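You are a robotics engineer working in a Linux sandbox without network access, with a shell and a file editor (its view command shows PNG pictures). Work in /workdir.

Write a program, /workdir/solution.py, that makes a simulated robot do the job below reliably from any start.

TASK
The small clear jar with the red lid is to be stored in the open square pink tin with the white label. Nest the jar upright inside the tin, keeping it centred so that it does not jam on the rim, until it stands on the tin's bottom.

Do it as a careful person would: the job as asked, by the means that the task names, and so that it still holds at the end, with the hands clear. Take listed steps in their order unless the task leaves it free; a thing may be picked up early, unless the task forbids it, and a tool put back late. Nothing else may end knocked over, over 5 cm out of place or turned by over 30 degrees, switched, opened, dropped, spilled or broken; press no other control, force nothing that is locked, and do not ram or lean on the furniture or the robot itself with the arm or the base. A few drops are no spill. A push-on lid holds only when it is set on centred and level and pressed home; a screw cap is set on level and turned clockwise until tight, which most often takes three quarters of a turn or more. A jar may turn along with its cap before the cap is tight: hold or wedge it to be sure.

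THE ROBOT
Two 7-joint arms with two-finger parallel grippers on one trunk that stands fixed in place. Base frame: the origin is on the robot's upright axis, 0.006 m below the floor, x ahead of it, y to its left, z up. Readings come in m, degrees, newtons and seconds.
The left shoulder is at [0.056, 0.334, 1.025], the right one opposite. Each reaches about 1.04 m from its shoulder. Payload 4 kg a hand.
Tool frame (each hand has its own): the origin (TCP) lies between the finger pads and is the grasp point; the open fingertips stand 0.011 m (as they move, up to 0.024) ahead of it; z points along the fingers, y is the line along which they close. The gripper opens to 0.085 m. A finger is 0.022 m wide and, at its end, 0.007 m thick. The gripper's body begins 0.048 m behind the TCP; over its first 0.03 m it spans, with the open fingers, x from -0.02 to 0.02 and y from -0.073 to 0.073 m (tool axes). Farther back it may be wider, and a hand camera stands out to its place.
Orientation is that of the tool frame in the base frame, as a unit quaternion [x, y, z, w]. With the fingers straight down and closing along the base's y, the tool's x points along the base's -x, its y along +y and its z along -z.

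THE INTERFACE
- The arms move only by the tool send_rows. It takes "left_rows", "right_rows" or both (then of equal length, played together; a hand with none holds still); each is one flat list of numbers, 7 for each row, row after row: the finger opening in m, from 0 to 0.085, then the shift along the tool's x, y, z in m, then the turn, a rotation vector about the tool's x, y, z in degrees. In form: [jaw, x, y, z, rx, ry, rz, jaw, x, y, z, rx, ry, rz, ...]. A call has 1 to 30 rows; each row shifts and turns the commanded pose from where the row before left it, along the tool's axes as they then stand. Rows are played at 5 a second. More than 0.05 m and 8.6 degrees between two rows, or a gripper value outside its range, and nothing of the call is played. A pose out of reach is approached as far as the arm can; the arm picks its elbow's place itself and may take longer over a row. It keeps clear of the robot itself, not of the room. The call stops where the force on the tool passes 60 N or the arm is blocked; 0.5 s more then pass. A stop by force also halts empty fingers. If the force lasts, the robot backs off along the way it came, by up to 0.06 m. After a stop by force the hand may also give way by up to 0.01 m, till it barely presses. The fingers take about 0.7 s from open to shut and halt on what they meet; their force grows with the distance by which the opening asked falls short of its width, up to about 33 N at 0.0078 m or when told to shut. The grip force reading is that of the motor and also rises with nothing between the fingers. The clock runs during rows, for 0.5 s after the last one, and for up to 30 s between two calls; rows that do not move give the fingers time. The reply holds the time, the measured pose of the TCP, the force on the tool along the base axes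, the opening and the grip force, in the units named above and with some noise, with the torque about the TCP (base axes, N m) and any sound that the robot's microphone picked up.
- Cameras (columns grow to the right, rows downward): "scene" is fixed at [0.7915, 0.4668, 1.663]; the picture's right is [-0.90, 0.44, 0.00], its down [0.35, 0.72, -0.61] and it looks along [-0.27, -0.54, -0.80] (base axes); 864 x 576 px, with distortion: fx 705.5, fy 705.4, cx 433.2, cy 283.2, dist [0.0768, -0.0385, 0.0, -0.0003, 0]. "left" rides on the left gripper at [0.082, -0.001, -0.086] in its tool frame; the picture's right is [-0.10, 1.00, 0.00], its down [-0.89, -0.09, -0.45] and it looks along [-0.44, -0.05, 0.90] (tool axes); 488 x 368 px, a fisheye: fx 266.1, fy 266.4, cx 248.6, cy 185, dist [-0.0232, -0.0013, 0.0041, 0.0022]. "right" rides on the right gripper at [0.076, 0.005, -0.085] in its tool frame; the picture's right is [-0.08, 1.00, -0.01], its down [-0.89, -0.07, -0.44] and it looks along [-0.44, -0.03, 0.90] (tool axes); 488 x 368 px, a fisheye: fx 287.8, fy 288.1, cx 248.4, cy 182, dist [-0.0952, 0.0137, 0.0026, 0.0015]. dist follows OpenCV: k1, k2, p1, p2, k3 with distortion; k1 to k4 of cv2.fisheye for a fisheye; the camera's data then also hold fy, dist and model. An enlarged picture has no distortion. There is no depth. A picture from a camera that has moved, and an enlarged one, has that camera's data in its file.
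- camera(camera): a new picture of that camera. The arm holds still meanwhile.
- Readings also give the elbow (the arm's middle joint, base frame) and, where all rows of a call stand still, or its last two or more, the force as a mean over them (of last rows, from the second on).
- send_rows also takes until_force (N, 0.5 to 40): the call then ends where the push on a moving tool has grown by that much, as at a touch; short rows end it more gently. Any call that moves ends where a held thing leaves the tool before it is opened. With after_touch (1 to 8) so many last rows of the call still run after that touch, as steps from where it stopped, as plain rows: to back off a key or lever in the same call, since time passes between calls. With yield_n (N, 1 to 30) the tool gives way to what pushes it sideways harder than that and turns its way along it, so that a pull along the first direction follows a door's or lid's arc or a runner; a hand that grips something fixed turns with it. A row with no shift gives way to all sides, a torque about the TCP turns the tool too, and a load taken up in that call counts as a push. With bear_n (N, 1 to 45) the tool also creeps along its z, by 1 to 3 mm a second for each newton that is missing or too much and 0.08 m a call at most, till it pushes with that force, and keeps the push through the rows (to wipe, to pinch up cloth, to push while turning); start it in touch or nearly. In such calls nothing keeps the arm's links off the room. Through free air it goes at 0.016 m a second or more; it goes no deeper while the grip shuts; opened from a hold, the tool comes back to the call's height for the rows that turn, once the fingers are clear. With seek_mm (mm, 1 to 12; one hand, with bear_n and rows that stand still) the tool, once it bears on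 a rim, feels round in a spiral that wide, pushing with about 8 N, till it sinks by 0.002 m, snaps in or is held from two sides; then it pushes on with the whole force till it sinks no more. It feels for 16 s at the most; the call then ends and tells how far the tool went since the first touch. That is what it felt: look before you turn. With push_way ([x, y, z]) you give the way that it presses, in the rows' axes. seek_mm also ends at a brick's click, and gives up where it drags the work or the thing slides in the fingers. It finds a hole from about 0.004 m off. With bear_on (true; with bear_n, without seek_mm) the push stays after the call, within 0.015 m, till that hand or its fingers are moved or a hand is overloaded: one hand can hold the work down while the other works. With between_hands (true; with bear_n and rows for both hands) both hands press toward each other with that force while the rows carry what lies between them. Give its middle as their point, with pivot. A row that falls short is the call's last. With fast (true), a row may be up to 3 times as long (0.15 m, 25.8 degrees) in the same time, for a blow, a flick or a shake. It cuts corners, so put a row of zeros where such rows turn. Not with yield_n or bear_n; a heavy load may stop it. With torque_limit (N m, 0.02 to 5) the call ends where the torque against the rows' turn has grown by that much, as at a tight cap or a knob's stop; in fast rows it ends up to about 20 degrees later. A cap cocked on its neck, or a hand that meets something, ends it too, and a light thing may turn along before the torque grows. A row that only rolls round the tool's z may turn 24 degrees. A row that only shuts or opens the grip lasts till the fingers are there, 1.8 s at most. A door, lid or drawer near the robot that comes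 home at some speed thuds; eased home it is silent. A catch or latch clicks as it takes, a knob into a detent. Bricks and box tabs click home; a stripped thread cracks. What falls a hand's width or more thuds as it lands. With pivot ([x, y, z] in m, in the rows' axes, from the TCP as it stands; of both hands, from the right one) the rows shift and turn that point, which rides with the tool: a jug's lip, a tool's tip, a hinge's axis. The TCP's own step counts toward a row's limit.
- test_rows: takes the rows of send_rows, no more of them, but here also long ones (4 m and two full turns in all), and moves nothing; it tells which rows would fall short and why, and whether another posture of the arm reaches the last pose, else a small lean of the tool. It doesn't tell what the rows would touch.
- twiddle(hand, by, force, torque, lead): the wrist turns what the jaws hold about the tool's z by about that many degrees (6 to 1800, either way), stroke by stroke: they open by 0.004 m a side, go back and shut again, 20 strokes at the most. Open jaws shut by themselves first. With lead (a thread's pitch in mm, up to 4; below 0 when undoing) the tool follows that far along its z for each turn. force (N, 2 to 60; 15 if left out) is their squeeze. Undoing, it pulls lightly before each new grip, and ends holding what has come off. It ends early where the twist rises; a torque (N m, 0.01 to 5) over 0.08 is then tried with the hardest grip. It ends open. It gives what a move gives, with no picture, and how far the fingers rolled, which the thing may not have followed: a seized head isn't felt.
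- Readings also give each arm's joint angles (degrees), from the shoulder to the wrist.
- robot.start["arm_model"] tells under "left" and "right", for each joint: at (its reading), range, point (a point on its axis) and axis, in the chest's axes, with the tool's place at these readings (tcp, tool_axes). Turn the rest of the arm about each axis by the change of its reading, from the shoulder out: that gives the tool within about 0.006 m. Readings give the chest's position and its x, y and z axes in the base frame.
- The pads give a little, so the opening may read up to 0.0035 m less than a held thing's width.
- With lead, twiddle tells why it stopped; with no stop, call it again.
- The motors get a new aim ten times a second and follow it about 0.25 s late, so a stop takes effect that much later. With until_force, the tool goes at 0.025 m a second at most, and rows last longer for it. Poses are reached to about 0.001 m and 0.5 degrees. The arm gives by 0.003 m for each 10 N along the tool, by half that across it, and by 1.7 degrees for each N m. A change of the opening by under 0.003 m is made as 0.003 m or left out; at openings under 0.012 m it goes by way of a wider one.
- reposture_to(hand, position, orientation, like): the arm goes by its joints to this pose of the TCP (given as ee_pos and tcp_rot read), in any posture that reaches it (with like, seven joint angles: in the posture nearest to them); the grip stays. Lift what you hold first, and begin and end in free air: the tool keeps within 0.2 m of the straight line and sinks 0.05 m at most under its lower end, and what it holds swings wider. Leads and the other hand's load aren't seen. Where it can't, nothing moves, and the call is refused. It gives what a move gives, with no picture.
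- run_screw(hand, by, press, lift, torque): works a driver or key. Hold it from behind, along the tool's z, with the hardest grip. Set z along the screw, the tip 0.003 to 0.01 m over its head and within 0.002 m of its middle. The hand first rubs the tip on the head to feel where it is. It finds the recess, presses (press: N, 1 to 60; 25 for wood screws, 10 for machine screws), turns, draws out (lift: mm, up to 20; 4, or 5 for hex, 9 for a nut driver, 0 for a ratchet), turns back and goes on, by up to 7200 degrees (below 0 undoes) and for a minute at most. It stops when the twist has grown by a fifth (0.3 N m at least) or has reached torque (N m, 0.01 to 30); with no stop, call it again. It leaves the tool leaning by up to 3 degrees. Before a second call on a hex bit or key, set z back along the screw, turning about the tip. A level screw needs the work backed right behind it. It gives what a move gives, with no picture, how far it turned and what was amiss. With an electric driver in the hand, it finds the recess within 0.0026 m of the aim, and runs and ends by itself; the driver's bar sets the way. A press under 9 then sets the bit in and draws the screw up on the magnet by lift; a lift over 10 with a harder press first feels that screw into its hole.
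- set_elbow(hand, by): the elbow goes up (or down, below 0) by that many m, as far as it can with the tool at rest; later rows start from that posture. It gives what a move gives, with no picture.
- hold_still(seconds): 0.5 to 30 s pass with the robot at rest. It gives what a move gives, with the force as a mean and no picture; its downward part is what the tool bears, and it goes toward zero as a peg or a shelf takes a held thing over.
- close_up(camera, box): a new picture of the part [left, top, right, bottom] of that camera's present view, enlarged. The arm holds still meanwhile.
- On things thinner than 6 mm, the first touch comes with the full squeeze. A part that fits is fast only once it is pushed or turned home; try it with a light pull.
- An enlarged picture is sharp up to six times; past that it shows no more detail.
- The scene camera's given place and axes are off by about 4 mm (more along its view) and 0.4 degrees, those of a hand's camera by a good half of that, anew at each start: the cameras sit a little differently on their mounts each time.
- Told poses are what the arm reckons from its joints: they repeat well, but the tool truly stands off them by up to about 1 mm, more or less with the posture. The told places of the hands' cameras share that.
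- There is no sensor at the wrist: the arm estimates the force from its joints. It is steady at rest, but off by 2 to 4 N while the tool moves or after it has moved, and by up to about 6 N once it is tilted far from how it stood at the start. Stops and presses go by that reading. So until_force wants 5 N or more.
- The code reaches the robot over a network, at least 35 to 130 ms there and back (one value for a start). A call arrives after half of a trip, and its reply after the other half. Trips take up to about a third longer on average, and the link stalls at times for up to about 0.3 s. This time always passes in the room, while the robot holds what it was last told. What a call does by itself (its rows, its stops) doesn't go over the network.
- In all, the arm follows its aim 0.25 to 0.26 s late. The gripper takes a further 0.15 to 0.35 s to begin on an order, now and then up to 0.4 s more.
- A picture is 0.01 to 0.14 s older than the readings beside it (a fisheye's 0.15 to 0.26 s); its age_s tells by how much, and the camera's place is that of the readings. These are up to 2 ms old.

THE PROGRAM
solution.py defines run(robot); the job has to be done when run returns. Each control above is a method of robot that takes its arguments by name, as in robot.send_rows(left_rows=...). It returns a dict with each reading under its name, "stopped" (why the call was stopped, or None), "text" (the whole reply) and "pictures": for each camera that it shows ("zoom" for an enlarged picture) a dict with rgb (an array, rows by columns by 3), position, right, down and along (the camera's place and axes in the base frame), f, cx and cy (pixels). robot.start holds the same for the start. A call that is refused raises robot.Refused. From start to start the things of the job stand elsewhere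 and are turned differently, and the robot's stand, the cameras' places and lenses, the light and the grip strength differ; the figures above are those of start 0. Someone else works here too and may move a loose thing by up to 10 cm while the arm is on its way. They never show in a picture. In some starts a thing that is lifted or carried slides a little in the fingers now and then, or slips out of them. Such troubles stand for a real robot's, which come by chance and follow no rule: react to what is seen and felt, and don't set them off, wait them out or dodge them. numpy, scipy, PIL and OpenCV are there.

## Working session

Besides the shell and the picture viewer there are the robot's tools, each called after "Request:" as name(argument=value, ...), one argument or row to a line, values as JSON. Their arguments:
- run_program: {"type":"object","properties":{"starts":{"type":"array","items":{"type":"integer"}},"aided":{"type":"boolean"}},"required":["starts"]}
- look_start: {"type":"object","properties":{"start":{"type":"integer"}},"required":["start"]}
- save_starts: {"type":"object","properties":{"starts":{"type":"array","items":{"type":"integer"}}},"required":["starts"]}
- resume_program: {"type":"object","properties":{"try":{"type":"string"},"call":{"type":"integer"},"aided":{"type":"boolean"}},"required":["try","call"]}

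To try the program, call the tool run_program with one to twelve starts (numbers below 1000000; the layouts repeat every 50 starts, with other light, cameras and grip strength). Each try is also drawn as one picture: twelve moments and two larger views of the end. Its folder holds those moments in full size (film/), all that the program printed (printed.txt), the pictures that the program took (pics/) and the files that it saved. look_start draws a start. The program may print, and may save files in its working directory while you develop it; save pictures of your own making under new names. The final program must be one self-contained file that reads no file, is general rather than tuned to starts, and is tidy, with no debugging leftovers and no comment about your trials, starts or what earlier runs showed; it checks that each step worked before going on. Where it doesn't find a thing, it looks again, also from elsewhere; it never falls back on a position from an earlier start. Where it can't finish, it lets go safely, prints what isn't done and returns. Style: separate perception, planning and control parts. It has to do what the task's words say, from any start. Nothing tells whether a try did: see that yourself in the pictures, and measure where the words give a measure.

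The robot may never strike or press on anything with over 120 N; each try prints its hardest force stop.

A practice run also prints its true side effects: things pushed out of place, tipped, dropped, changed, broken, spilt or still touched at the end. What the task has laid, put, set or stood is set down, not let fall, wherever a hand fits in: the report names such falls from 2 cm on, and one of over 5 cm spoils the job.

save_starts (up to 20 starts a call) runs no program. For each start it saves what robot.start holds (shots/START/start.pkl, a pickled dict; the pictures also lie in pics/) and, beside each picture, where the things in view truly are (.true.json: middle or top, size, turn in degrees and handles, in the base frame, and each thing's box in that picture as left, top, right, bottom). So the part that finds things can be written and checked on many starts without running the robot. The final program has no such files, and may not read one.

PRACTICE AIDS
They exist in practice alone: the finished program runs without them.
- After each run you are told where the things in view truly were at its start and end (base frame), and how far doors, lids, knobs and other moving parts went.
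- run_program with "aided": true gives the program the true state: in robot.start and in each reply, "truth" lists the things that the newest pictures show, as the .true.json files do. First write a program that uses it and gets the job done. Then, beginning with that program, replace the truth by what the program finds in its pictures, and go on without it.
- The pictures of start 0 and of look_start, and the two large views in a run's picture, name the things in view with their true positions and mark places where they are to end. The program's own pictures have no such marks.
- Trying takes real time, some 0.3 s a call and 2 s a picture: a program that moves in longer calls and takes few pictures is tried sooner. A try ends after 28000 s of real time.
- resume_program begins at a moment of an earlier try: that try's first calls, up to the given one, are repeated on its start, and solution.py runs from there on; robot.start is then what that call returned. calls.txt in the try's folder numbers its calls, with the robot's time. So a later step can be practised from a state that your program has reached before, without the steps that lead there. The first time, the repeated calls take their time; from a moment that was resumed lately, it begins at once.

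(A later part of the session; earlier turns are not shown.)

View /tmp/m.png

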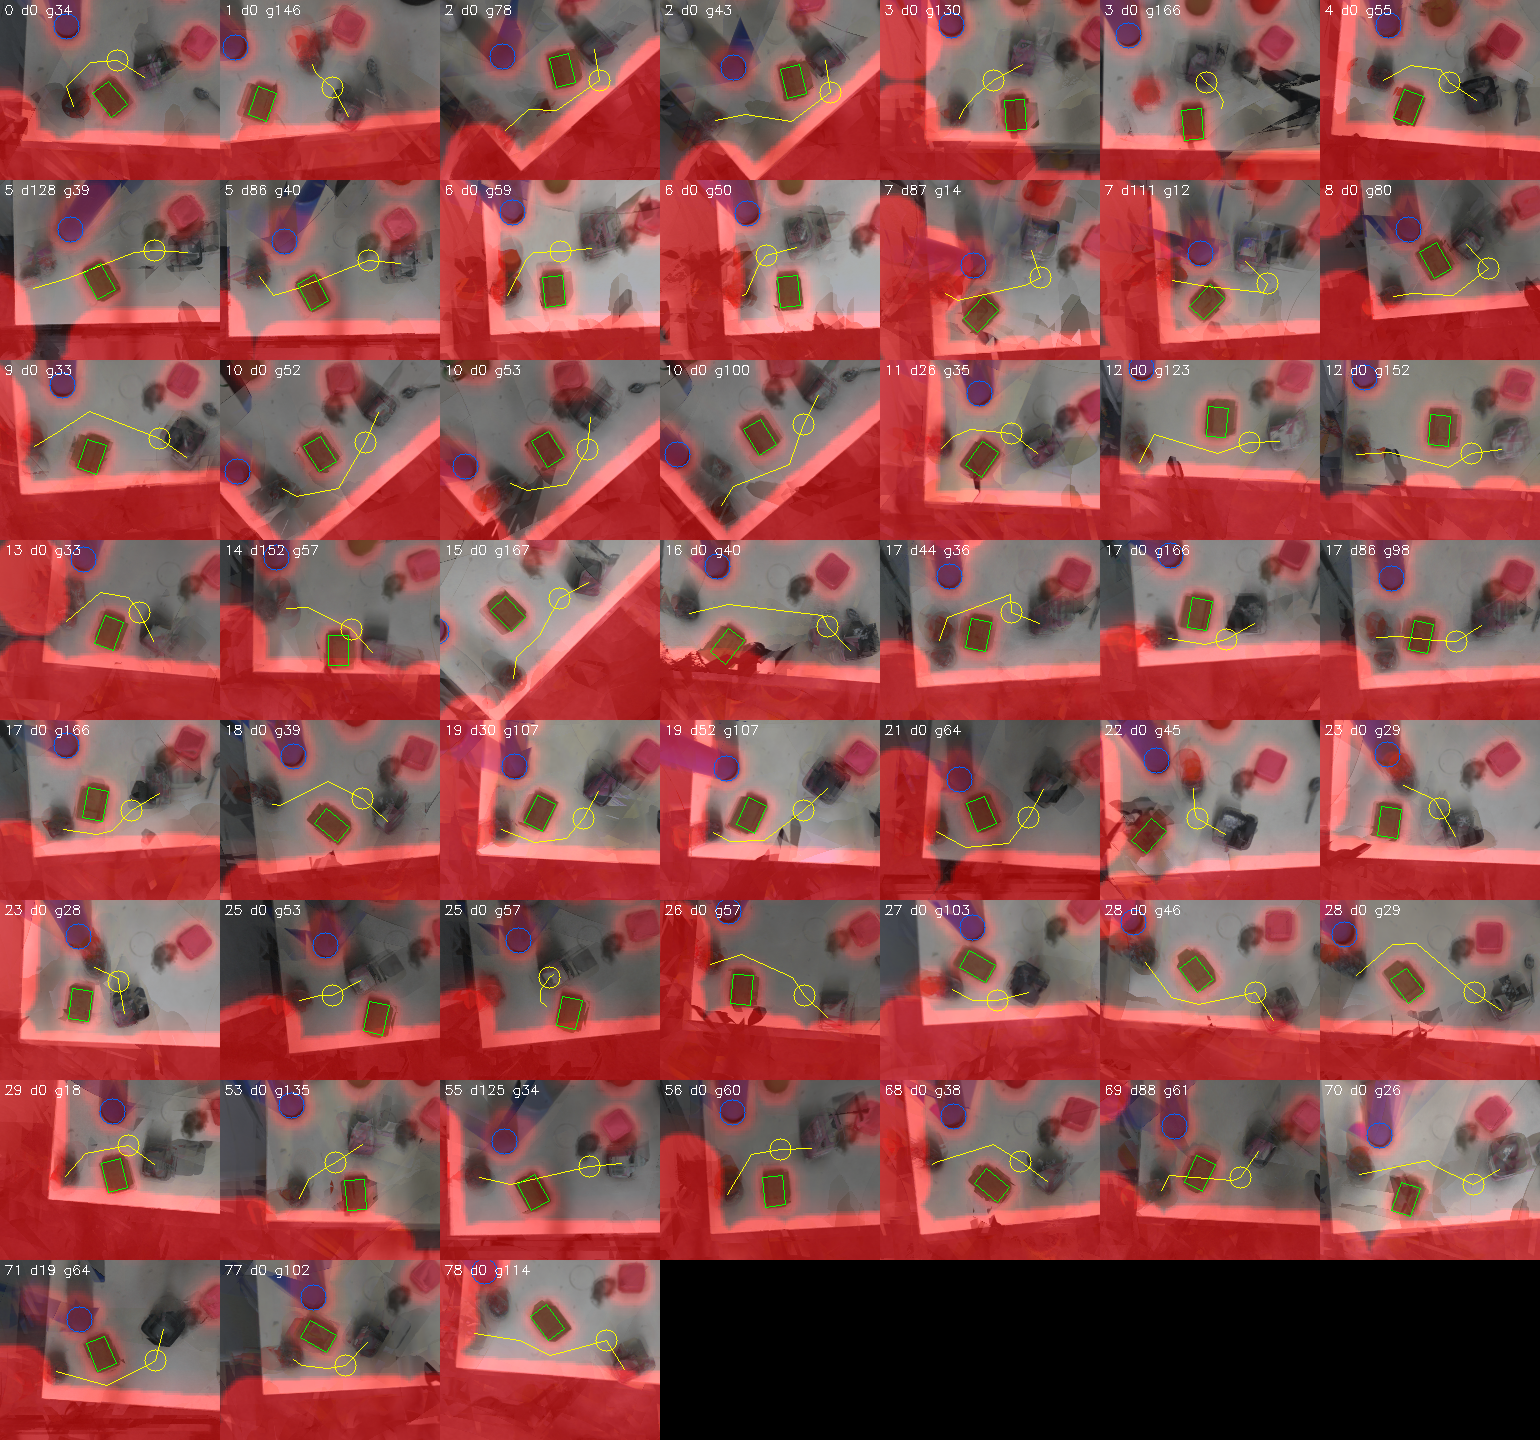

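```bash
cd /workdir && ls && ls dev src && cat dev/build.sh && wc -l src/*.py && cat src/a_head.py src/b_perception.py
```

```text
dev
pics
runs
shots
solution.py
src
src_before_rest
start0
dev:
base.py
base2.py
build.sh
carries.pkl
carryset.py
e1.py
e2.py
e3.py
e4.py
e5.py
e6.py
e7.py
e8.py
e9.py
ed.py
felt.sh
lib.py
looks.py
meas.py
meas2.py
mont.py
nested.pkl
perch.py
reach.py
rimset.py
show.py
spy.py
src_before_rim
t_carry.py
t_coarse.py
t_find.py
t_fine.py
t_free.py
t_land.py
t_land2.py
t_map.py
t_nest.py
t_padmodel.py
t_pads.py
t_pads2.py
t_plan.py
t_rim.py
t_rim2.py
t_tri.py
tilt.py
zooms.pkl

src:
a_head.py
b_perception.py
c_planning.py
d_control.py
e_job.py
#!/bin/sh
cd /workdir
cat src/a_head.py src/b_perception.py src/c_planning.py src/d_control.py src/e_job.py "$@" > solution.py
python3 -c "import ast;ast.parse(open('solution.py').read())" && wc -l solution.py
   94 src/a_head.py
  439 src/b_perception.py
  201 src/c_planning.py
  122 src/d_control.py
  355 src/e_job.py
 1211 total
"""Nest the red-lidded jar upright in the open pink tin.

One hand measures the tin and the jar with its camera, pinches the jar by the
lid and lowers it into the tin with the fingers over two opposite corners. The
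hand leans as far as its reach demands while the jar stays upright.

Parts: perception, planning, control, and the job that ties them together.
Lengths are in metres and angles in radians, in the base frame unless noted.
"""
from contextlib import suppress
from dataclasses import dataclass, replace
from functools import partial

import cv2
import numpy as np
from scipy.ndimage import binary_opening, distance_transform_edt
from scipy.optimize import least_squares
from scipy.spatial.transform import Rotation

DEG = np.pi / 180
UP = np.array([0.0, 0.0, 1.0])

# Nominal sizes. They seed the search; heights and scales are then measured.
COUNTER_HEIGHT = 0.80
WORK_CENTRE, WORK_SPAN = (0.65, 0.0), 0.52
JAR_HEIGHT, JAR_RADIUS = 0.095, 0.034
LID_RADIUS, LID_DEPTH = 0.0288, 0.019
TIN_HEIGHT, TIN_HALF_WIDTH, TIN_FLOOR = 0.113, 0.0358, 0.004
TIN_RADIUS, NECK_START, NECK_END = 0.047, 0.0095, 0.028
BEAD_DEPTH, BEAD_WIDTH = 0.0168, 0.0018
FLASK_HEIGHT, FLASK_RADIUS = 0.26, 0.039

# The gripper, in tool axes.
JAW_OPEN = 0.085
FINGER_HALF_WIDTH = 0.011
TIP_ON_LID, TIP_WHEN_SHUT = 0.0195, 0.024
PAD_EDGES = 0.001 * np.array([  # the edges of one open pad that its hand's camera sees
    (-9.7, 42.5, -25.9), (-9.7, 42.5, 9.8), (9.7, 42.5, 9.8), (9.7, 50.4, 9.8),
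    (9.7, 50.4, -25.9), (9.7, 45.2, -25.9), (9.7, 45.2, 9.8)])
HAND_BALLS = 0.001 * np.array([  # x, y, z and radius of balls that fill out the open hand
    (0, 48, 0, 14), (0, -48, 0, 14), (0, 52, -30, 20), (0, -52, -30, 20), (0, 50, -65, 26), (0, -50, -65, 26),
    (0, 0, -90, 40), (-38, 0, -105, 26), (80, 0, -103, 32), (60, 25, -155, 30), (60, -25, -155, 30),
    (0, 0, -135, 45), (0, 0, -190, 50), (0, 0, -250, 55), (0, 0, -310, 60)])
HAND_CAMERA, HAND_SIGHT = np.array([0.08, 0.0, -0.085]), np.array([-0.35, 0.0, 0.94])

# Moves.
ROW_TIME, ROW_TURN, ROWS_PER_CALL = 0.2, 7 * DEG, 30
TRAVEL_SPEED, CARRY_SPEED, LIFT_SPEED, FEEL_SPEED, CREEP_SPEED = 0.18, 0.15, 0.06, 0.02, 0.01
TOUCH_FORCE, PUSH_FORCE = 8, 18

# Choices.
LEANS, EASY_LEAN = np.arange(15, 61, 3) * DEG, 24 * DEG
PINCH_DEPTH = 0.02      # the pads take the lid's whole height, so a small slide does not lose it
RELEASE_GAP = 0.0065
CARRY_HEIGHT = 0.045    # of the jar's base: clear of flat things, low enough to land upright
RIM_GAP = 0.018         # between the raised jar and the tin's rim
FAR, NEAR = 0.32, 0.19  # from the hand's camera to what it measures
TWISTS = np.array([0, 3.6, -3.6, -7.2, 7.2, 9, 5.4, 1.8, -1.8, -5.4]) * DEG
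ROCK, ROCKS = -2.5 * DEG, 6
LOOKOUTS = [(0.55, 0.2), (0.8, 0.2), (0.75, -0.15), (0.55, -0.15)]
IMPOSSIBLE = 100        # the cost of a pose that is out of reach or hits something
LEAST_SCORE = {"jar": 0.72, "tin": 0.55}
PATIENCE = 20           # a setback with the jar in hand uses up 1 of this, any other 3


def level(angle):
    """Level unit vector(s) at this angle from the base's x."""
    return np.stack([np.cos(angle), np.sin(angle), np.zeros_like(angle)], axis=-1)


def unit(vectors):
    return vectors / np.linalg.norm(vectors, axis=-1, keepdims=True)


def bearing(vector):
    return np.arctan2(vector[1], vector[0])


def level_distance(a, b):
    return float(np.hypot(a[0] - b[0], a[1] - b[1]))


def wrap(angle, period):
    return (angle + period / 2) % period - period / 2


@dataclass
class Thing:
    """The lid or the tin: middle of its top, its turn, its size against the nominal one."""
    top: np.ndarray
    yaw: float = 0.0
    scale: float = 1.0


# ---------------------------------------------------------------------------
# Perception
# ---------------------------------------------------------------------------

class View:
    """A picture with its camera model."""

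    def __init__(self, picture, shift=0.0):
        self.position = np.asarray(picture["position"], float) + shift
        self.axes = np.array([picture["right"], picture["down"], picture["along"]], float)
        self.focal = np.array([picture["f"], picture.get("fy", picture["f"])], float)
        self.centre = np.array([picture["cx"], picture["cy"]], float)
        self.fisheye = picture.get("model") == "fisheye"
        self.dist = np.asarray(picture.get("dist", np.zeros(5)), float)
        self.rgb = self._balanced(np.asarray(picture["rgb"], np.float32))
        self.grey = self.rgb.mean(axis=2)
        self.size = np.array(self.grey.shape[::-1])

    @staticmethod
    def _balanced(rgb):
        """Takes the colour cast out, judged by the brighter pixels with little colour."""
        pixels = rgb[::4, ::4].reshape(-1, 3) + 1.0
        pale = pixels[pixels.min(axis=1) > 0.6 * pixels.max(axis=1)]
        if len(pale) < 50:
            return rgb
        light = pale.mean(axis=1, keepdims=True)
        cast = np.median((pale / light)[light[:, 0] >= np.median(light)], axis=0)
        return rgb / cast.astype(np.float32)

    def project(self, points):
        x, y, z = np.moveaxis((points - self.position) @ self.axes.T, -1, 0)
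        k = self.dist
        if self.fisheye:
            r = np.maximum(np.hypot(x, y), 1e-9)
            angle = np.arctan2(r, z)
            a2 = np.minimum(angle, 1.3) ** 2
            gain = angle * (1 + a2 * (k[0] + a2 * (k[1] + a2 * (k[2] + a2 * k[3])))) / r
            u, v = x * gain, y * gain
        else:
            x, y = x / np.maximum(z, 1e-3), y / np.maximum(z, 1e-3)
            r2 = np.minimum(x * x + y * y, 1.2)
            gain = 1 + r2 * (k[0] + r2 * (k[1] + r2 * k[4]))
            u = x * gain + 2 * k[2] * x * y + k[3] * (r2 + 2 * x * x)
            v = y * gain + 2 * k[3] * x * y + k[2] * (r2 + 2 * y * y)
        return np.stack([u, v], axis=-1) * self.focal + self.centre

    def ray(self, pixel):
        bent = ((np.asarray(pixel, float) - self.centre) / self.focal).reshape(1, 1, 2)
        undistort = cv2.fisheye.undistortPoints if self.fisheye else cv2.undistortPoints
        x, y = undistort(bent, np.eye(3), self.dist).ravel()
        return unit(np.array([x, y, 1.0]) @ self.axes)

    def at_height(self, direction, height):
        """Where the line of sight in this direction is at that height."""
        return self.position + direction * (height - self.position[2]) / direction[2]

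    def sample(self, image, points):
        """The image's values at a 2-d array of points in space; zero outside the picture."""
        pixels = np.clip(self.project(points), -10, self.size + 10).astype(np.float32)
        return cv2.remap(np.asarray(image, np.float32), pixels, None, cv2.INTER_LINEAR)

    def box_around(self, point, radius):
        """The part of the picture that holds a ball, or None if its middle is out of view."""
        middle = self.project(point)
        if np.any(middle < 8) or np.any(middle > self.size - 8):
            return None
        along = unit(point - self.position)
        across = unit(np.cross(along, self.axes[:2]))
        pixels = self.project(point + radius * np.vstack([across, -across]))
        low, high = np.maximum(pixels.min(axis=0), 0), np.minimum(pixels.max(axis=0), self.size)
        return [int(value) for value in (*low, *high)]

    def colour_mask(self, hue, spread, saturation):
        """Pixels within spread degrees of a hue, and at least this saturated."""
        h, s, v = cv2.split(cv2.cvtColor(cv2.GaussianBlur(self.rgb, (0, 0), 0.8), cv2.COLOR_RGB2HSV))
        return ((np.abs(wrap(h - hue, 360)) < spread) & (s > saturation) & (s * v > 14)).astype(np.uint8)

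    def red(self):
        return self.colour_mask(6, 18, 0.3)

    def pink(self):
        return self.colour_mask(342, 28, 0.17)

    def blue(self):
        return self.colour_mask(220, 25, 0.5)


def in_work_area(point):
    return np.abs(point[:2] - WORK_CENTRE).max() < WORK_SPAN


def level_grid(middle, span, cell):
    """Points of a level square, with x along the columns and y along the rows."""
    steps = np.arange(-span, span, cell)
    return middle + np.stack(np.broadcast_arrays(steps, steps[:, None], 0.0), axis=-1)


def lid_outline(top, camera, scale=1.0, side=LID_DEPTH):
    """The upright lid's silhouette as offsets from its top, and their outward directions."""
    outward = level(np.linspace(0, 2 * np.pi, 120, endpoint=False))
    side_shows = outward @ (camera - top) > scale * LID_RADIUS
    depth = np.where(side_shows, side, 0.001)
    return scale * (LID_RADIUS * outward - depth[:, None] * UP), outward


def rim_outline(yaw, scale=1.0):
    """The tin's rounded square mouth as offsets from its middle, and their outward directions."""
    spokes = level(np.linspace(0, 2 * np.pi, 120, endpoint=False))
    points = spokes / (spokes ** 6).sum(axis=1, keepdims=True) ** (1 / 6)
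    turn = Rotation.from_rotvec(yaw * UP)
    return turn.apply(scale * TIN_HALF_WIDTH * points), turn.apply(unit(points ** 5))


def edge_field(image):
    """Each pixel's edge as a vector at twice its angle, so that either side may be the lighter."""
    gy, gx = np.gradient(cv2.GaussianBlur(image, (0, 0), 0.7))
    power = gx * gx + gy * gy + 0.04 ** 2
    return cv2.GaussianBlur(np.dstack([gx * gx - gy * gy, 2 * gx * gy]) / power[..., None], (0, 0), 0.8)


def find_lids(view, heights):
    """Red patches shaped like the upright lid at one of these heights: (score, Thing), best first."""
    mask = cv2.morphologyEx(view.red(), cv2.MORPH_OPEN, np.ones((3, 3), np.uint8))
    count, labels, stats, middles = cv2.connectedComponentsWithStats(mask)
    found = []
    for label in range(1, count):
        direction = view.ray(middles[label])
        if stats[label, cv2.CC_STAT_AREA] < 80 or direction[2] > -0.2:
            continue
        patch, fits = labels == label, []
        for height in heights:
            top = view.at_height(direction, height - LID_DEPTH / 2) + LID_DEPTH / 2 * UP
            if not in_work_area(top) or height > view.position[2] - 0.05:
                continue
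            outline = view.project(top + lid_outline(top, view.position)[0])
            shape = cv2.fillPoly(np.zeros_like(mask), [np.round(outline).astype(np.int32)], 1) > 0
            fits.append(((shape & patch).sum() / (shape | patch).sum(), Thing(top)))
        found += best_first(fits)[:1]
    return best_first([fit for fit in found if fit[0] > 0.55])


def find_tins(view, around, span):
    """Bare metal, rounded square mouths over a pink body: (score, Thing), best first."""
    cell, half = 0.0015, 36
    plane = level_grid(around, span, cell)
    edges = cv2.split(edge_field(view.sample(np.log(view.grey + 20), plane)))
    yaws = np.arange(0, 90, 6) * DEG
    scores = []
    for yaw in yaws:
        points, outward = rim_outline(yaw)
        columns, rows = np.round(points[:, :2] / cell + half).astype(int).T
        doubled = 2 * bearing(outward.T)
        score = 0
        for edge, weights in zip(edges, (np.cos(doubled), np.sin(doubled))):
            kernel = np.zeros((2 * half + 1, 2 * half + 1), np.float32)
            np.add.at(kernel, (rows, columns), weights / len(weights))
            score = score + cv2.filter2D(edge, -1, kernel, borderType=cv2.BORDER_CONSTANT)
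        scores.append(score)
    best, turn = np.max(scores, axis=0), np.argmax(scores, axis=0)
    peaks = (best == cv2.dilate(best, np.ones((25, 25), np.uint8))) & (best > 0.3)
    masks = view.pink(), view.colour_mask(0, 181, 0.35), view.colour_mask(0, 181, 0.55)
    found = []
    for row, column in zip(*np.nonzero(peaks)):
        tin = Thing(plane[row, column], yaws[turn[row, column]])
        found.append((float(best[row, column]) - colour_doubt(view, tin, *masks), tin))
    return best_first(found)


def colour_doubt(view, tin, pink, coloured, vivid):
    """A coloured mouth rules a tin out. Walls that are not pale pink count against it, though it may be the label."""
    points, outward = rim_outline(tin.yaw)
    mouth = tin.top + np.linspace(0.2, 0.85, 6)[:, None, None] * points
    if view.sample(coloured | pink, mouth).mean() > 0.6:
        return 1.0
    facing = outward @ unit(view.position - tin.top) > 0.4
    if facing.sum() < 20:
        return 0.0
    walls = tin.top + points[facing] - np.linspace(0.022, 0.105, 16)[:, None, None] * UP
    return 0.15 * (view.sample(pink, walls).mean() < 0.04 or view.sample(vivid, walls).mean() > 0.3)


def find_flask(views, counter):
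    """Foot of the tall blue flask, voted for by all the views; None if there is none."""
    feet = level_grid((*WORK_CENTRE, counter), WORK_SPAN, 0.008)
    heights = np.linspace(0.03, 0.17, 6)
    votes = 0
    for view in views:
        blue = view.blue()
        away = unit((feet - view.position) * [1, 1, 0] + 1e-9)
        side = np.cross(away, UP)
        inside = [feet + h * UP + s * FLASK_RADIUS * side for h in heights for s in (-0.7, 0, 0.7)]
        beside = [feet + h * UP + s * FLASK_RADIUS * side for h in heights for s in (-1.4, 1.4)]
        beyond = [feet - 1.3 * FLASK_RADIUS * away, feet + FLASK_HEIGHT * UP]
        shares = [np.mean([view.sample(blue, p) for p in group], axis=0) for group in (inside, beside, beyond)]
        votes = votes + np.maximum(shares[0] - shares[1] - shares[2], 0)
    best = np.unravel_index(cv2.GaussianBlur(votes, (0, 0), 1.2).argmax(), votes.shape)
    return feet[best] if votes[best] > 0.6 else None


def map_hazards(views, jar, tin):
    """A function of points: 0 where a jar would land on bare counter, 1 or more on a thing or near an edge."""
    cell = 0.005
    middle = (jar.top + tin.top) / 2
    middle[2] = tin.top[2] - TIN_HEIGHT + 0.012
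    plane = level_grid(middle, 0.45, cell)
    central = np.linalg.norm(plane - middle, axis=-1) < 0.2
    rgb = np.array([view.sample(view.rgb, plane) for view in views])
    light = np.ma.masked_less(rgb.mean(axis=3), 1)
    usual = np.array([np.percentile([1, *values[central].compressed()], 70) for values in light])
    dark = np.ma.median(light / usual[:, None, None], axis=0).filled(0) < 0.55
    coloured = np.ma.median(np.ptp(rgb, axis=3) / (light + 15), axis=0).filled(0) > 0.22
    for thing in (jar, tin):
        coloured &= np.linalg.norm((plane - thing.top)[..., :2], axis=-1) > 0.05

    def distance_to(mask, least_width):
        disc = cv2.getStructuringElement(cv2.MORPH_ELLIPSE, (round(least_width / cell),) * 2)
        return cell * distance_transform_edt(~binary_opening(mask, disc))

    hazard = (np.interp(distance_to(coloured, 0.025), (0.02, 0.04, 0.07), (1, 0.3, 0))
              + np.interp(distance_to(dark, 0.135), (0.01, 0.05, 0.12), (4, 0.4, 0)))

    def hazard_at(points):
        cells = np.clip(np.round((points - plane[0, 0]) / cell).astype(int), 0, len(plane) - 1)
        return hazard[cells[..., 1], cells[..., 0]]

    return hazard_at


def best_first(scored):
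    return sorted(scored, key=lambda entry: -entry[0])


def fit_outline(view, signal, outline, guess, reach, pattern=((0.0, 1.0),)):
    """Moves a model outline onto the edges where the signal falls going outward.

    outline(parameters) gives points in space and their outward directions. The pattern
    lists all the edges that run along the outline, as (distance outward, weight).
    Returns the parameters and, for each point, the strength of the edge that it lies on, or zero.
    """
    points, outward = outline(guess)
    signal = cv2.GaussianBlur(signal, (0, 0), 1.0)
    steps = np.arange(-reach, reach, 0.0001)
    match = 0
    for offset, weight in pattern:
        profiles = view.sample(signal, points[:, None] + (steps + offset)[..., None] * outward[:, None])
        fall = cv2.blur(profiles[:, :-8] - profiles[:, 8:], (1, 3))
        match = match + np.sqrt(np.maximum(weight * fall, 0))
    strength = match.max(axis=1)
    clear = strength > max(2.0, 0.45 * np.median(strength))
    if clear.mean() < 0.25:
        return guess, 0 * strength
    edges = view.project(points + steps[match.argmax(axis=1) + 4, None] * outward)
    per_mm = view.project(points + 0.001 * outward) - view.project(points)
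    gauge = per_mm / (per_mm ** 2).sum(axis=1, keepdims=True)

    def misfit_mm(trial):
        return clear * ((view.project(outline(trial)[0]) - edges) * gauge).sum(axis=1)

    fit = least_squares(misfit_mm, guess, loss="cauchy", f_scale=150 * reach, x_scale="jac")
    return fit.x, strength * clear * (np.abs(fit.fun) < 0.6)


def fit_lid(view, lid):
    """The lid placed exactly in a close view, its distance judged by its size; or None.

    Down in the tin its side may be hidden, and then its top alone has to do.
    """
    redness = view.rgb[..., 0] - view.rgb[..., 1]
    fits = []
    for side in (LID_DEPTH, 0.001):
        top = lid.top
        for reach in (0.008, 0.004, 0.002, 0.0015):
            points, outward = lid_outline(top, view.position, lid.scale, side)
            top, support = fit_outline(view, redness, lambda p: (p + points, outward), top, reach)
        fits.append((np.mean(support > 0), replace(lid, top=top)))
    share, lid = best_first(fits)[0]
    return lid if share > 0.6 else None


def rim_pattern(camera, points, outward):
    """The mouth is darker than its rim, and a dark bead shows below the rim on the walls that face the camera."""
    sight = camera - points
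    facing = (sight * outward).sum(axis=1, keepdims=True) / sight[:, 2:]
    bead = BEAD_DEPTH * facing
    return [(0.0, 1.0), (bead, -0.5 * (facing > 0.05)), (bead + BEAD_WIDTH, 0.7 * (facing > -0.02))]


def fit_rim(view, tin):
    """The tin's mouth placed exactly in a close view, its distance judged by its size; or None."""
    def outline(parameters):
        points, outward = rim_outline(parameters[3], tin.scale)
        return parameters[:3] + points, outward

    darkness = -60 * np.log(view.grey + 20)
    fits = []
    for further in (0.0, -0.012, 0.012):
        fit = np.array([*tin.top + further * unit(tin.top - view.position), tin.yaw])
        for reach in (0.005, 0.003, 0.002, 0.0015):
            fit, support = fit_outline(view, darkness, outline, fit, reach, rim_pattern(view.position, *outline(fit)))
        if np.mean(support > 0) > 0.6:
            fits.append((support.mean(), replace(tin, top=fit[:3], yaw=fit[3])))
    return best_first(fits)[0][1] if fits else None


def fit_camera_shift(view, tcp, rotation):
    """How far the hand's camera sits from its told place (tool axes), judged by the open pads."""
    corners = tcp + np.stack([PAD_EDGES, PAD_EDGES * (1, -1, 1)]) @ rotation.T
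    lines = np.diff(corners, axis=1)
    shares = np.linspace(0.15, 0.85, 8)[:, None, None, None]
    points, further = ((corners[:, :-1] + (shares + more) * lines).reshape(-1, 3) for more in (0, 0.01))
    doubled = 2 * bearing((view.project(further) - view.project(points)).T) + np.pi
    edges = edge_field(np.log(view.grey + 20))
    grid = np.stack(np.meshgrid(*[np.linspace(-1, 1, 25)] * 3), axis=-1).reshape(-1, 3)
    shift, score = np.zeros(3), 0.0
    for reach in (0.012, 0.0015):
        shifts = shift + reach * grid
        seen_at = points - (shifts @ rotation.T)[:, None]
        scores = (view.sample(edges, seen_at) * level(doubled)[:, :2]).sum(axis=2).mean(axis=1)
        shift, score = shifts[scores.argmax()], scores.max()
    return score, shift


def triangulate(sightings):
    """Joins (camera place, Thing) sightings into one Thing of true size; None if they disagree."""
    def misfit(parameters):
        top, scale = parameters[:3], parameters[3]
        terms = [[(scale - 1) / 0.025]]
        for camera, thing in sightings:
            sight = (thing.top - camera) * scale / thing.scale
            terms.append((camera + sight - top) / (0.005 * np.linalg.norm(sight)))
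        return np.concatenate(terms)

    last = sightings[-1][1]
    fit = least_squares(misfit, [*last.top, last.scale])
    return replace(last, top=fit.x[:3], scale=fit.x[3]) if np.abs(fit.fun).max() < 3 else None


FITS = {"jar": fit_lid, "tin": fit_rim}
HEIGHTS = {"jar": JAR_HEIGHT, "tin": TIN_HEIGHT}


class World:
    """What is known of the things on the counter."""

    def __init__(self):
        self.things = {"tin": None, "jar": None}
        self.doubted = {"tin": [], "jar": []}
        self.counter = COUNTER_HEIGHT
        self.flask = None
        self.views = []

    @property
    def jar(self):
        return self.things["jar"]

    @property
    def tin(self):
        return self.things["tin"]

    def survey(self, views):
        """Takes the things' rough places from these views, and names those still unknown."""
        self.views = []
        self.add_views(views)
        return [name for name in self.things if not (any(self.spot(name, view) for view in views) or self.things[name])]

    def add_views(self, views):
        self.views += views
        flask = find_flask(self.views, self.counter)
        if flask is not None:
            self.flask = flask

    def spot(self, name, view):
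        """Notes and returns where the view roughly shows a thing; None if it does not show it."""
        thing = self.seen(name, view)
        if thing:
            self.things[name] = thing
        return thing

    def seen(self, name, view):
        """The likeliest such thing in the view: near its last place if it has one."""
        last = self.things[name]
        found = self._tins(view) if name == "tin" else self._lids(view)
        if last:
            found = [(score - level_distance(thing.top, last.top), replace(thing, scale=last.scale))
                     for score, thing in found if score > LEAST_SCORE[name] and level_distance(thing.top, last.top) < 0.15]
        else:
            found = [(score - 0.1 * sum(level_distance(thing.top, place) < 0.04 for place in self.doubted[name]), thing)
                     for score, thing in found]
            found = [(score, thing) for score, thing in found if score > LEAST_SCORE[name]]
        return best_first(found)[0][1] if found else None

    def _tins(self, view):
        if self.tin:
            return find_tins(view, self.tin.top, 0.2)
        return find_tins(view, (*WORK_CENTRE, self.counter + TIN_HEIGHT), WORK_SPAN)

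    def _lids(self, view):
        standing = self.counter + JAR_HEIGHT
        found = find_lids(view, standing + np.array([0, 0.03]))
        if self.tin:
            found += [(score, lid) for score, lid in find_lids(view, standing + np.arange(0, TIN_HEIGHT, 0.01))
                      if level_distance(lid.top, self.tin.top) < 0.03]
        return found

    def forget(self, name):
        self.doubted[name].append(self.things[name].top)
        self.things[name] = None

    def note_measured(self, name, thing):
        """A measured thing also tells the counter's height, unless it is the jar and stands on something else."""
        self.things[name] = thing
        foot = thing.top[2] - thing.scale * HEIGHTS[name]
        if name == "tin" or (abs(foot - self.counter) < 0.008 and not self.jar_is_over_tin()):
            self.counter = foot

    def jar_left_at(self, place):
        """Expects the jar to stand below the place where it leaves the hand."""
        top = np.array([*place[:2], self.counter + self.jar.scale * JAR_HEIGHT])
        self.things["jar"] = replace(self.jar, top=top)

    def jar_is_over_tin(self):
        return level_distance(self.jar.top, self.tin.top) < 0.03

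    def jar_is_sunk(self):
        """Inside the tin, too deep to be taken by the lid."""
        return self.jar_is_over_tin() and self.jar.top[2] < self.tin.top[2] + PINCH_DEPTH + 0.02

    def nested_height(self):
        return self.counter + TIN_FLOOR + self.jar.scale * JAR_HEIGHT

    def clutter_height(self):
        """A height that only the flask rises above."""
        return max([self.counter + TIN_HEIGHT, *(thing.top[2] for thing in self.things.values() if thing)])

    def posts(self):
        return [] if self.flask is None else [Post(self.flask + FLASK_HEIGHT * UP, FLASK_RADIUS, 0.05)]

    def hazards(self):
        return map_hazards(self.views, self.jar, self.tin)
```

```bash
cd /workdir && cat src/c_planning.py src/d_control.py
```

```text
# ---------------------------------------------------------------------------
# Planning
#
# A pose is [x, y, z, heading, lean]: the TCP's place, the way that the fingers
# lean toward, and how far they lean from straight down. They always close along
# a level line, with the camera on the upper side. Poses may come in arrays.
# ---------------------------------------------------------------------------

def tool_axes(poses):
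    """The tool's x, y and z as columns."""
    ahead, lean = level(poses[..., 3]), poses[..., 4:]
    x = ahead * np.cos(lean) + UP * np.sin(lean)
    z = ahead * np.sin(lean) - UP * np.cos(lean)
    return np.stack([x, np.cross(z, x), z], axis=-1)


def pose_at(point, target, heading, lean):
    """The pose that brings a point of the tool to the target."""
    poses = np.stack(np.broadcast_arrays(*target, heading, lean), axis=-1).astype(float)
    poses[..., :3] -= tool_axes(poses) @ point
    return poses


def raised(poses, rise):
    return poses + [0, 0, rise, 0, 0]


def level_shifts(span, cell):
    return np.pad(level_grid(0.0, span, cell).reshape(-1, 3), ((0, 0), (0, 2)))


def fingertip(ahead):
    """The lowest edge of the leaning fingers, in tool axes."""
    return np.array([-FINGER_HALF_WIDTH, 0, ahead])


def pinch_point(lean):
    """Where the lid's top belongs in tool axes, so that the pads' lowest part takes its edge."""
    down = np.array([-np.sin(lean), 0, np.cos(lean)])
    inset = 0.004
    patch = np.array([(inset - FINGER_HALF_WIDTH) * min(1, lean / (30 * DEG)), 0, TIP_ON_LID - inset])
    return patch + (inset - PINCH_DEPTH) * down


def grasp_poses(lid, heading, lean):
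    """Over the lid and round the lid."""
    grasp = pose_at(pinch_point(lean), lid.top, heading, lean)
    return np.stack([raised(grasp, PINCH_DEPTH + 0.04), grasp])


def nesting_poses(lid, tin, heading, lean):
    """With the jar held: over the tin and down in it."""
    down = pose_at(pinch_point(lean), tin.top, heading, lean)
    return np.stack([raised(down, RIM_GAP + lid.scale * JAR_HEIGHT), down])


def along(ways, count=10):
    """So many poses on each leg of the way(s), and the length of the step to each."""
    poses = np.concatenate([ways[:1], *(np.linspace(a, b, count + 1)[1:] for a, b in zip(ways, ways[1:]))])
    return poses[1:], np.linalg.norm(np.diff(poses, axis=0) * [1, 1, 1, 0.05, 0.05], axis=-1)


def improve(way, judge, freedom, count):
    """Random search over a way's inner poses. judge(ways) gives their costs and their worst strains."""
    scatter = np.random.default_rng(0)
    for spread in np.geomspace(0.15, 0.008, 8):
        ways = np.repeat(way[:, None], count, axis=1)
        ways[1:-1, 1:] += spread * scatter.normal(size=ways[1:-1, 1:].shape) * freedom
        way = ways[:, judge(ways)[0].argmin()]
    return way, judge(way)[1]


@dataclass
class Post:
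    """An obstacle as an upright cylinder, with the room to leave round it."""
    top: np.ndarray
    radius: float
    room: float


class Planner:
    """Picks poses and ways for one arm: within its reach and clear of the obstacles."""

    def __init__(self, start, hand):
        model = start["arm_model"][hand]
        joints = np.array([*model["point"][1::2], model["tcp"]])
        self.shoulder = start["chest position"] + joints[0] @ np.array(start["chest axes"])
        self.upper_arm, self.forearm, self.hand = np.linalg.norm(np.diff(joints, axis=0), axis=1)
        self.reach = self.upper_arm + self.forearm - 0.022

    def headings(self, target):
        """Headings that keep the last joint well inside its range, and the cost of each."""
        offsets = np.arange(-110, 111, 1.0) * DEG
        return bearing(target - self.shoulder) + offsets, 0.4 * offsets ** 2

    def strain(self, poses, posts, loaded=False):
        """0 for an easy pose, about 1 at the edge of reach or room, over IMPOSSIBLE beyond."""
        axes, tcp = tool_axes(poses), poses[..., :3]
        wrist = tcp - self.hand * axes[..., 2]
        span = np.linalg.norm(wrist - self.shoulder, axis=-1, keepdims=True)
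        line = (wrist - self.shoulder) / span
        along = (span ** 2 + self.upper_arm ** 2 - self.forearm ** 2) / (2 * span)
        rise = np.sqrt(np.maximum(self.upper_arm ** 2 - along ** 2, 0))
        elbow = self.shoulder + along * line + rise * unit(UP - line * line[..., 2:])
        bend = np.arccos(np.clip((unit(wrist - elbow) * axes[..., 2]).sum(axis=-1), -1, 1))
        margins = [(self.reach - span[..., 0]) / 0.035, (span[..., 0] - 0.28) / 0.05,
                   (np.linalg.norm((wrist - self.shoulder)[..., :2], axis=-1) - 0.12) / 0.05,
                   (117 * DEG - bend) / (6 * DEG)]

        balls = [(tcp + axes @ ball[:3], ball[3]) for ball in HAND_BALLS]
        balls += [(wrist + share * (elbow - wrist), 0.055) for share in (0.25, 0.5, 0.75)]
        if loaded:
            balls += [(tcp - depth * UP, JAR_RADIUS + 0.004) for depth in (0.025, 0.056)]
        centres = np.stack([centre for centre, _ in balls], axis=-2)
        radii = np.array([radius for _, radius in balls])
        for post in posts:
            beside = np.linalg.norm((centres - post.top)[..., :2], axis=-1) - post.radius
            above = centres[..., 2] - post.top[2]
            gaps = np.where((beside > 0) & (above > 0), np.hypot(beside, above), np.maximum(beside, above))
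            margins.append((gaps - radii).min(axis=-1) / post.room)
        margins = np.array(margins)
        return (np.maximum(1 - margins, 0) ** 2 + IMPOSSIBLE * (margins < 0)).sum(axis=0)

    def grasp(self, lid, tin, lean, posts):
        """Cost and poses of the best way to take the jar with this lean."""
        headings, costs = self.headings(lid.top)
        poses = grasp_poses(lid, headings, lean)
        costs = costs + self.strain(poses, [*posts, Post(tin.top, TIN_RADIUS, 0.01)]).max(axis=0)
        return costs.min(), poses[:, costs.argmin()]

    def nesting(self, lid, tin, lean, posts):
        """Cost and poses of the best way into the tin; the fingers get deepest in its corners."""
        headings, costs = self.headings(tin.top)
        poses = nesting_poses(lid, tin, headings, lean)
        off_corners = np.abs(wrap(headings - tin.yaw - 45 * DEG, 90 * DEG))
        costs = costs + 3 * np.minimum(off_corners / (15 * DEG), 1) ** 2 + self.strain(poses, posts, True).max(axis=0)
        return costs.min(), poses[:, costs.argmin()]

    def lean(self, lid, tin, posts):
        """Cost and angle of the lean that best serves both the grasp and the nesting."""
        return min((self.grasp(lid, tin, lean, posts)[0] + self.nesting(lid, tin, lean, posts)[0]
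                    + 4 * (lean - EASY_LEAN) ** 2, lean) for lean in LEANS)

    def vantage(self, target, distance, heading, lean, posts):
        """A pose, turned about like this, that has the target in view at that distance."""
        headings, costs = self.headings(target)
        poses = pose_at(HAND_CAMERA + distance * HAND_SIGHT, target, headings[::5], LEANS[:, None])
        costs = 0.1 * costs[::5] + ((poses[..., 3:] - [heading, lean]) ** 2).sum(axis=-1) + self.strain(poses, posts)
        return poses.reshape(-1, 5)[costs.argmin()]

    def drawn_in(self, direction, heading):
        """Pose(s) near the shoulder and above all the things, with the fingers straight down."""
        return pose_at(np.zeros(3), (self.shoulder + 0.29 * level(direction) + 0.17 * UP).T, heading, 0.0)

    def parking(self, camera, targets):
        """A pose beside the shoulder, away from the targets and from the fixed camera's view of them."""
        headings = np.sign(self.shoulder[1]) * np.arange(55, 111, 5) * DEG
        poses = self.drawn_in(headings, headings)
        hands = poses[:, None, :3] + np.linspace(0, self.hand, 4)[:, None] * UP
        sight_lines = np.linspace(camera, targets, 30).reshape(-1, 1, 1, 3)
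        gaps = np.linalg.norm(hands - sight_lines, axis=-1).min(axis=(0, 2))
        return poses[np.minimum(gaps, 0.3).argmax()]

    def carry(self, start, over, tin, posts, hazard_at):
        """Poses on a level way from start to a spot beside the tin, where the jar is to be raised.

        The way keeps over bare counter where it can, so that a jar that slips lands upright.
        None if there is no clear way.
        """
        def judge(ways):
            ways = np.stack([*ways[:-1], raised(ways[-2], over[2] - start[2]), ways[-1]])
            strain = self.strain(along(ways)[0], [*posts, Post(tin.top, TIN_RADIUS, 0.016)], True).max(axis=0)
            poses, steps = along(ways, 40)
            hazards = hazard_at(poses[..., :3]) + (poses[..., 2] > start[2] + 0.01)
            return (steps * (1 + 10 * hazards)).sum(axis=0) + 4 * strain ** 2, strain

        way = np.linspace(start, over, 5)
        way[:-1, 2] = start[2]
        way, strain = improve(way, judge, [0.7, 0.7, 0, 3, 0], 800)
        return way[1:-1] if strain < IMPOSSIBLE else None

    def resting(self, start, drop, tin, posts, hazard_at):
        """A pose level with start, over bare counter that lies this far under the jar."""
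        ends = start + level_shifts(0.2, 0.02)
        poses = np.stack([*np.linspace(start, ends, 6)[1:], raised(ends, -drop)])
        strains = self.strain(poses, [*posts, Post(tin.top, TIN_RADIUS, 0.025)], True).sum(axis=0)
        return ends[np.argmin(np.linalg.norm(ends - start, axis=-1) + 3 * hazard_at(ends[:, :3]) + strains)]

    def route(self, start, goal, posts):
        """Poses on a short, clear way to the goal; None if there is no such way."""
        def judge(ways):
            poses, steps = along(ways)
            strains = self.strain(poses, posts)
            return steps.sum(axis=0) + strains.mean(axis=0) + 2 * strains.max(axis=0), strains.max(axis=0)

        way = np.linspace(start, goal, 4)
        at_ends, strain = self.strain(way[[0, -1]], posts), judge(way)[1]
        if strain > at_ends.max() + 0.01:
            way, strain = improve(way, judge, [1, 1, 1, 4, 0], 80)
        return way[1:] if strain < max(IMPOSSIBLE, at_ends[0] + 0.5) else None

# ---------------------------------------------------------------------------
# Control
# ---------------------------------------------------------------------------

class Arm:
    """One arm: its readings, its moves, its fingers and its camera."""

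    def __init__(self, robot, hand):
        self.robot, self.hand = robot, hand
        self.planner = Planner(robot.start, hand)
        self.reading = robot.start
        self.jaw = JAW_OPEN
        self.camera_score, self.camera_shift = 0.0, np.zeros(3)
        self.joint_signs = np.sign(np.array(robot.start["arm_model"][hand]["axis"])[:, 2])
        self._aim_at_posture()

    @property
    def tcp(self):
        return np.array(self.reading[f"{self.hand}_ee_pos"])

    @property
    def axes(self):
        return Rotation.from_quat(self.reading[f"{self.hand}_tcp_rot"]).as_matrix()

    @property
    def opening(self):
        return self.reading[f"{self.hand}_opening"]

    @property
    def joints(self):
        return np.array(self.reading[f"{self.hand}_joint angles"]) * DEG

    @property
    def direction(self):
        return bearing(self.tcp - self.planner.shoulder)

    def to_base(self, point):
        return self.tcp + self.axes @ point

    def to_tool(self, point):
        return (point - self.tcp) @ self.axes

    def _aim_at_reading(self, near_heading):
        axes = self.axes
        heading = near_heading + wrap(bearing(axes[:, 0]) - near_heading, 2 * np.pi)
        self.pose = np.array([*self.tcp, heading, np.arcsin(axes[2, 0])])
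        self.aimed_axes = axes

    def _aim_at_posture(self):
        """Headings are counted on through whole turns, as the last joint is."""
        self._aim_at_reading(self.direction + self.joints[6] * self.joint_signs[6])

    def _send(self, rows, **options):
        rows = {f"{self.hand}_rows": [float(value) for row in rows for value in row]}
        self.reading = self.robot.send_rows(**rows, **options)

    def _arrives(self):
        if np.linalg.norm(self.tcp - self.pose[:3]) > 0.004:
            self.reading = self.robot.hold_still(seconds=0.5)
        return np.linalg.norm(self.tcp - self.pose[:3]) < 0.006

    def follow(self, poses, speed, **options):
        """Goes through these poses; False if it was stopped or fell short."""
        steps = []
        for origin, goal in zip([self.pose, *poses], poses):
            shift, turn = np.linalg.norm((goal - origin)[:3]), np.linalg.norm((goal - origin)[3:])
            count = int(max(shift / (speed * ROW_TIME), turn / ROW_TURN)) + 1
            steps.extend(np.linspace(origin, goal, count + 1)[1:])
        for first in range(0, len(steps), ROWS_PER_CALL):
            rows = []
            for pose in steps[first:first + ROWS_PER_CALL]:
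                turn = Rotation.from_matrix(self.aimed_axes.T @ tool_axes(pose)).as_rotvec()
                rows.append([self.jaw, *(pose - self.pose)[:3] @ self.aimed_axes, *turn / DEG])
                self.pose, self.aimed_axes = pose, tool_axes(pose)
            self._send(rows, **options)
            if self.reading["stopped"] or not self._arrives():
                self._aim_at_reading(self.pose[3])
                return False
        return True

    def move(self, pose, speed):
        return self.follow([pose], speed)

    def feel(self, pose, speed, forces=(TOUCH_FORCE, TOUCH_FORCE)):
        """Goes toward the pose; False if it touched something or lost what it held.

        The force reading is rough and may stop it for nothing, so each of the forces gets a try.
        """
        opening = self.opening
        return any(self.follow([pose], speed, until_force=force)
                   for force in forces if self.opening > opening - 0.004)

    def is_twisted(self):
        return abs(self.joints[2]) > 60 * DEG or abs(self.joints[4]) > 90 * DEG

    def untwist(self):
        """Goes by the joints to the posture with the elbow straight up, the TCP staying in place."""
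        pose = np.array([*self.tcp, self.direction, 0.0])
        plain = [float(self.direction * self.joint_signs[0] / DEG), 0, 0, 80, 0, 100, 0]
        self.reading = self.robot.reposture_to(hand=self.hand, position=self.tcp.tolist(), like=plain,
                                               orientation=Rotation.from_matrix(tool_axes(pose)).as_quat().tolist())
        self._aim_at_posture()

    def set_jaw(self, opening):
        self.jaw = opening
        self._send([[opening, 0, 0, 0, 0, 0, 0]] * 3)

    def look(self):
        """A view from the hand at rest; the open pads in it show where the camera really sits."""
        self.reading = self.robot.hold_still(seconds=0.5)
        picture = self.robot.camera(camera=self.hand)["pictures"][self.hand]
        if self.camera_score < 0.7 and self.opening > JAW_OPEN - 0.001:
            score, shift = fit_camera_shift(View(picture), self.tcp, self.axes)
            if score > max(self.camera_score, 0.5):
                self.camera_score, self.camera_shift = score, shift
        return View(picture, self.axes @ self.camera_shift)

    def look_closely(self, box):
        picture = self.robot.close_up(camera=self.hand, box=box)["pictures"]["zoom"]
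        return View(picture, self.axes @ self.camera_shift)
```

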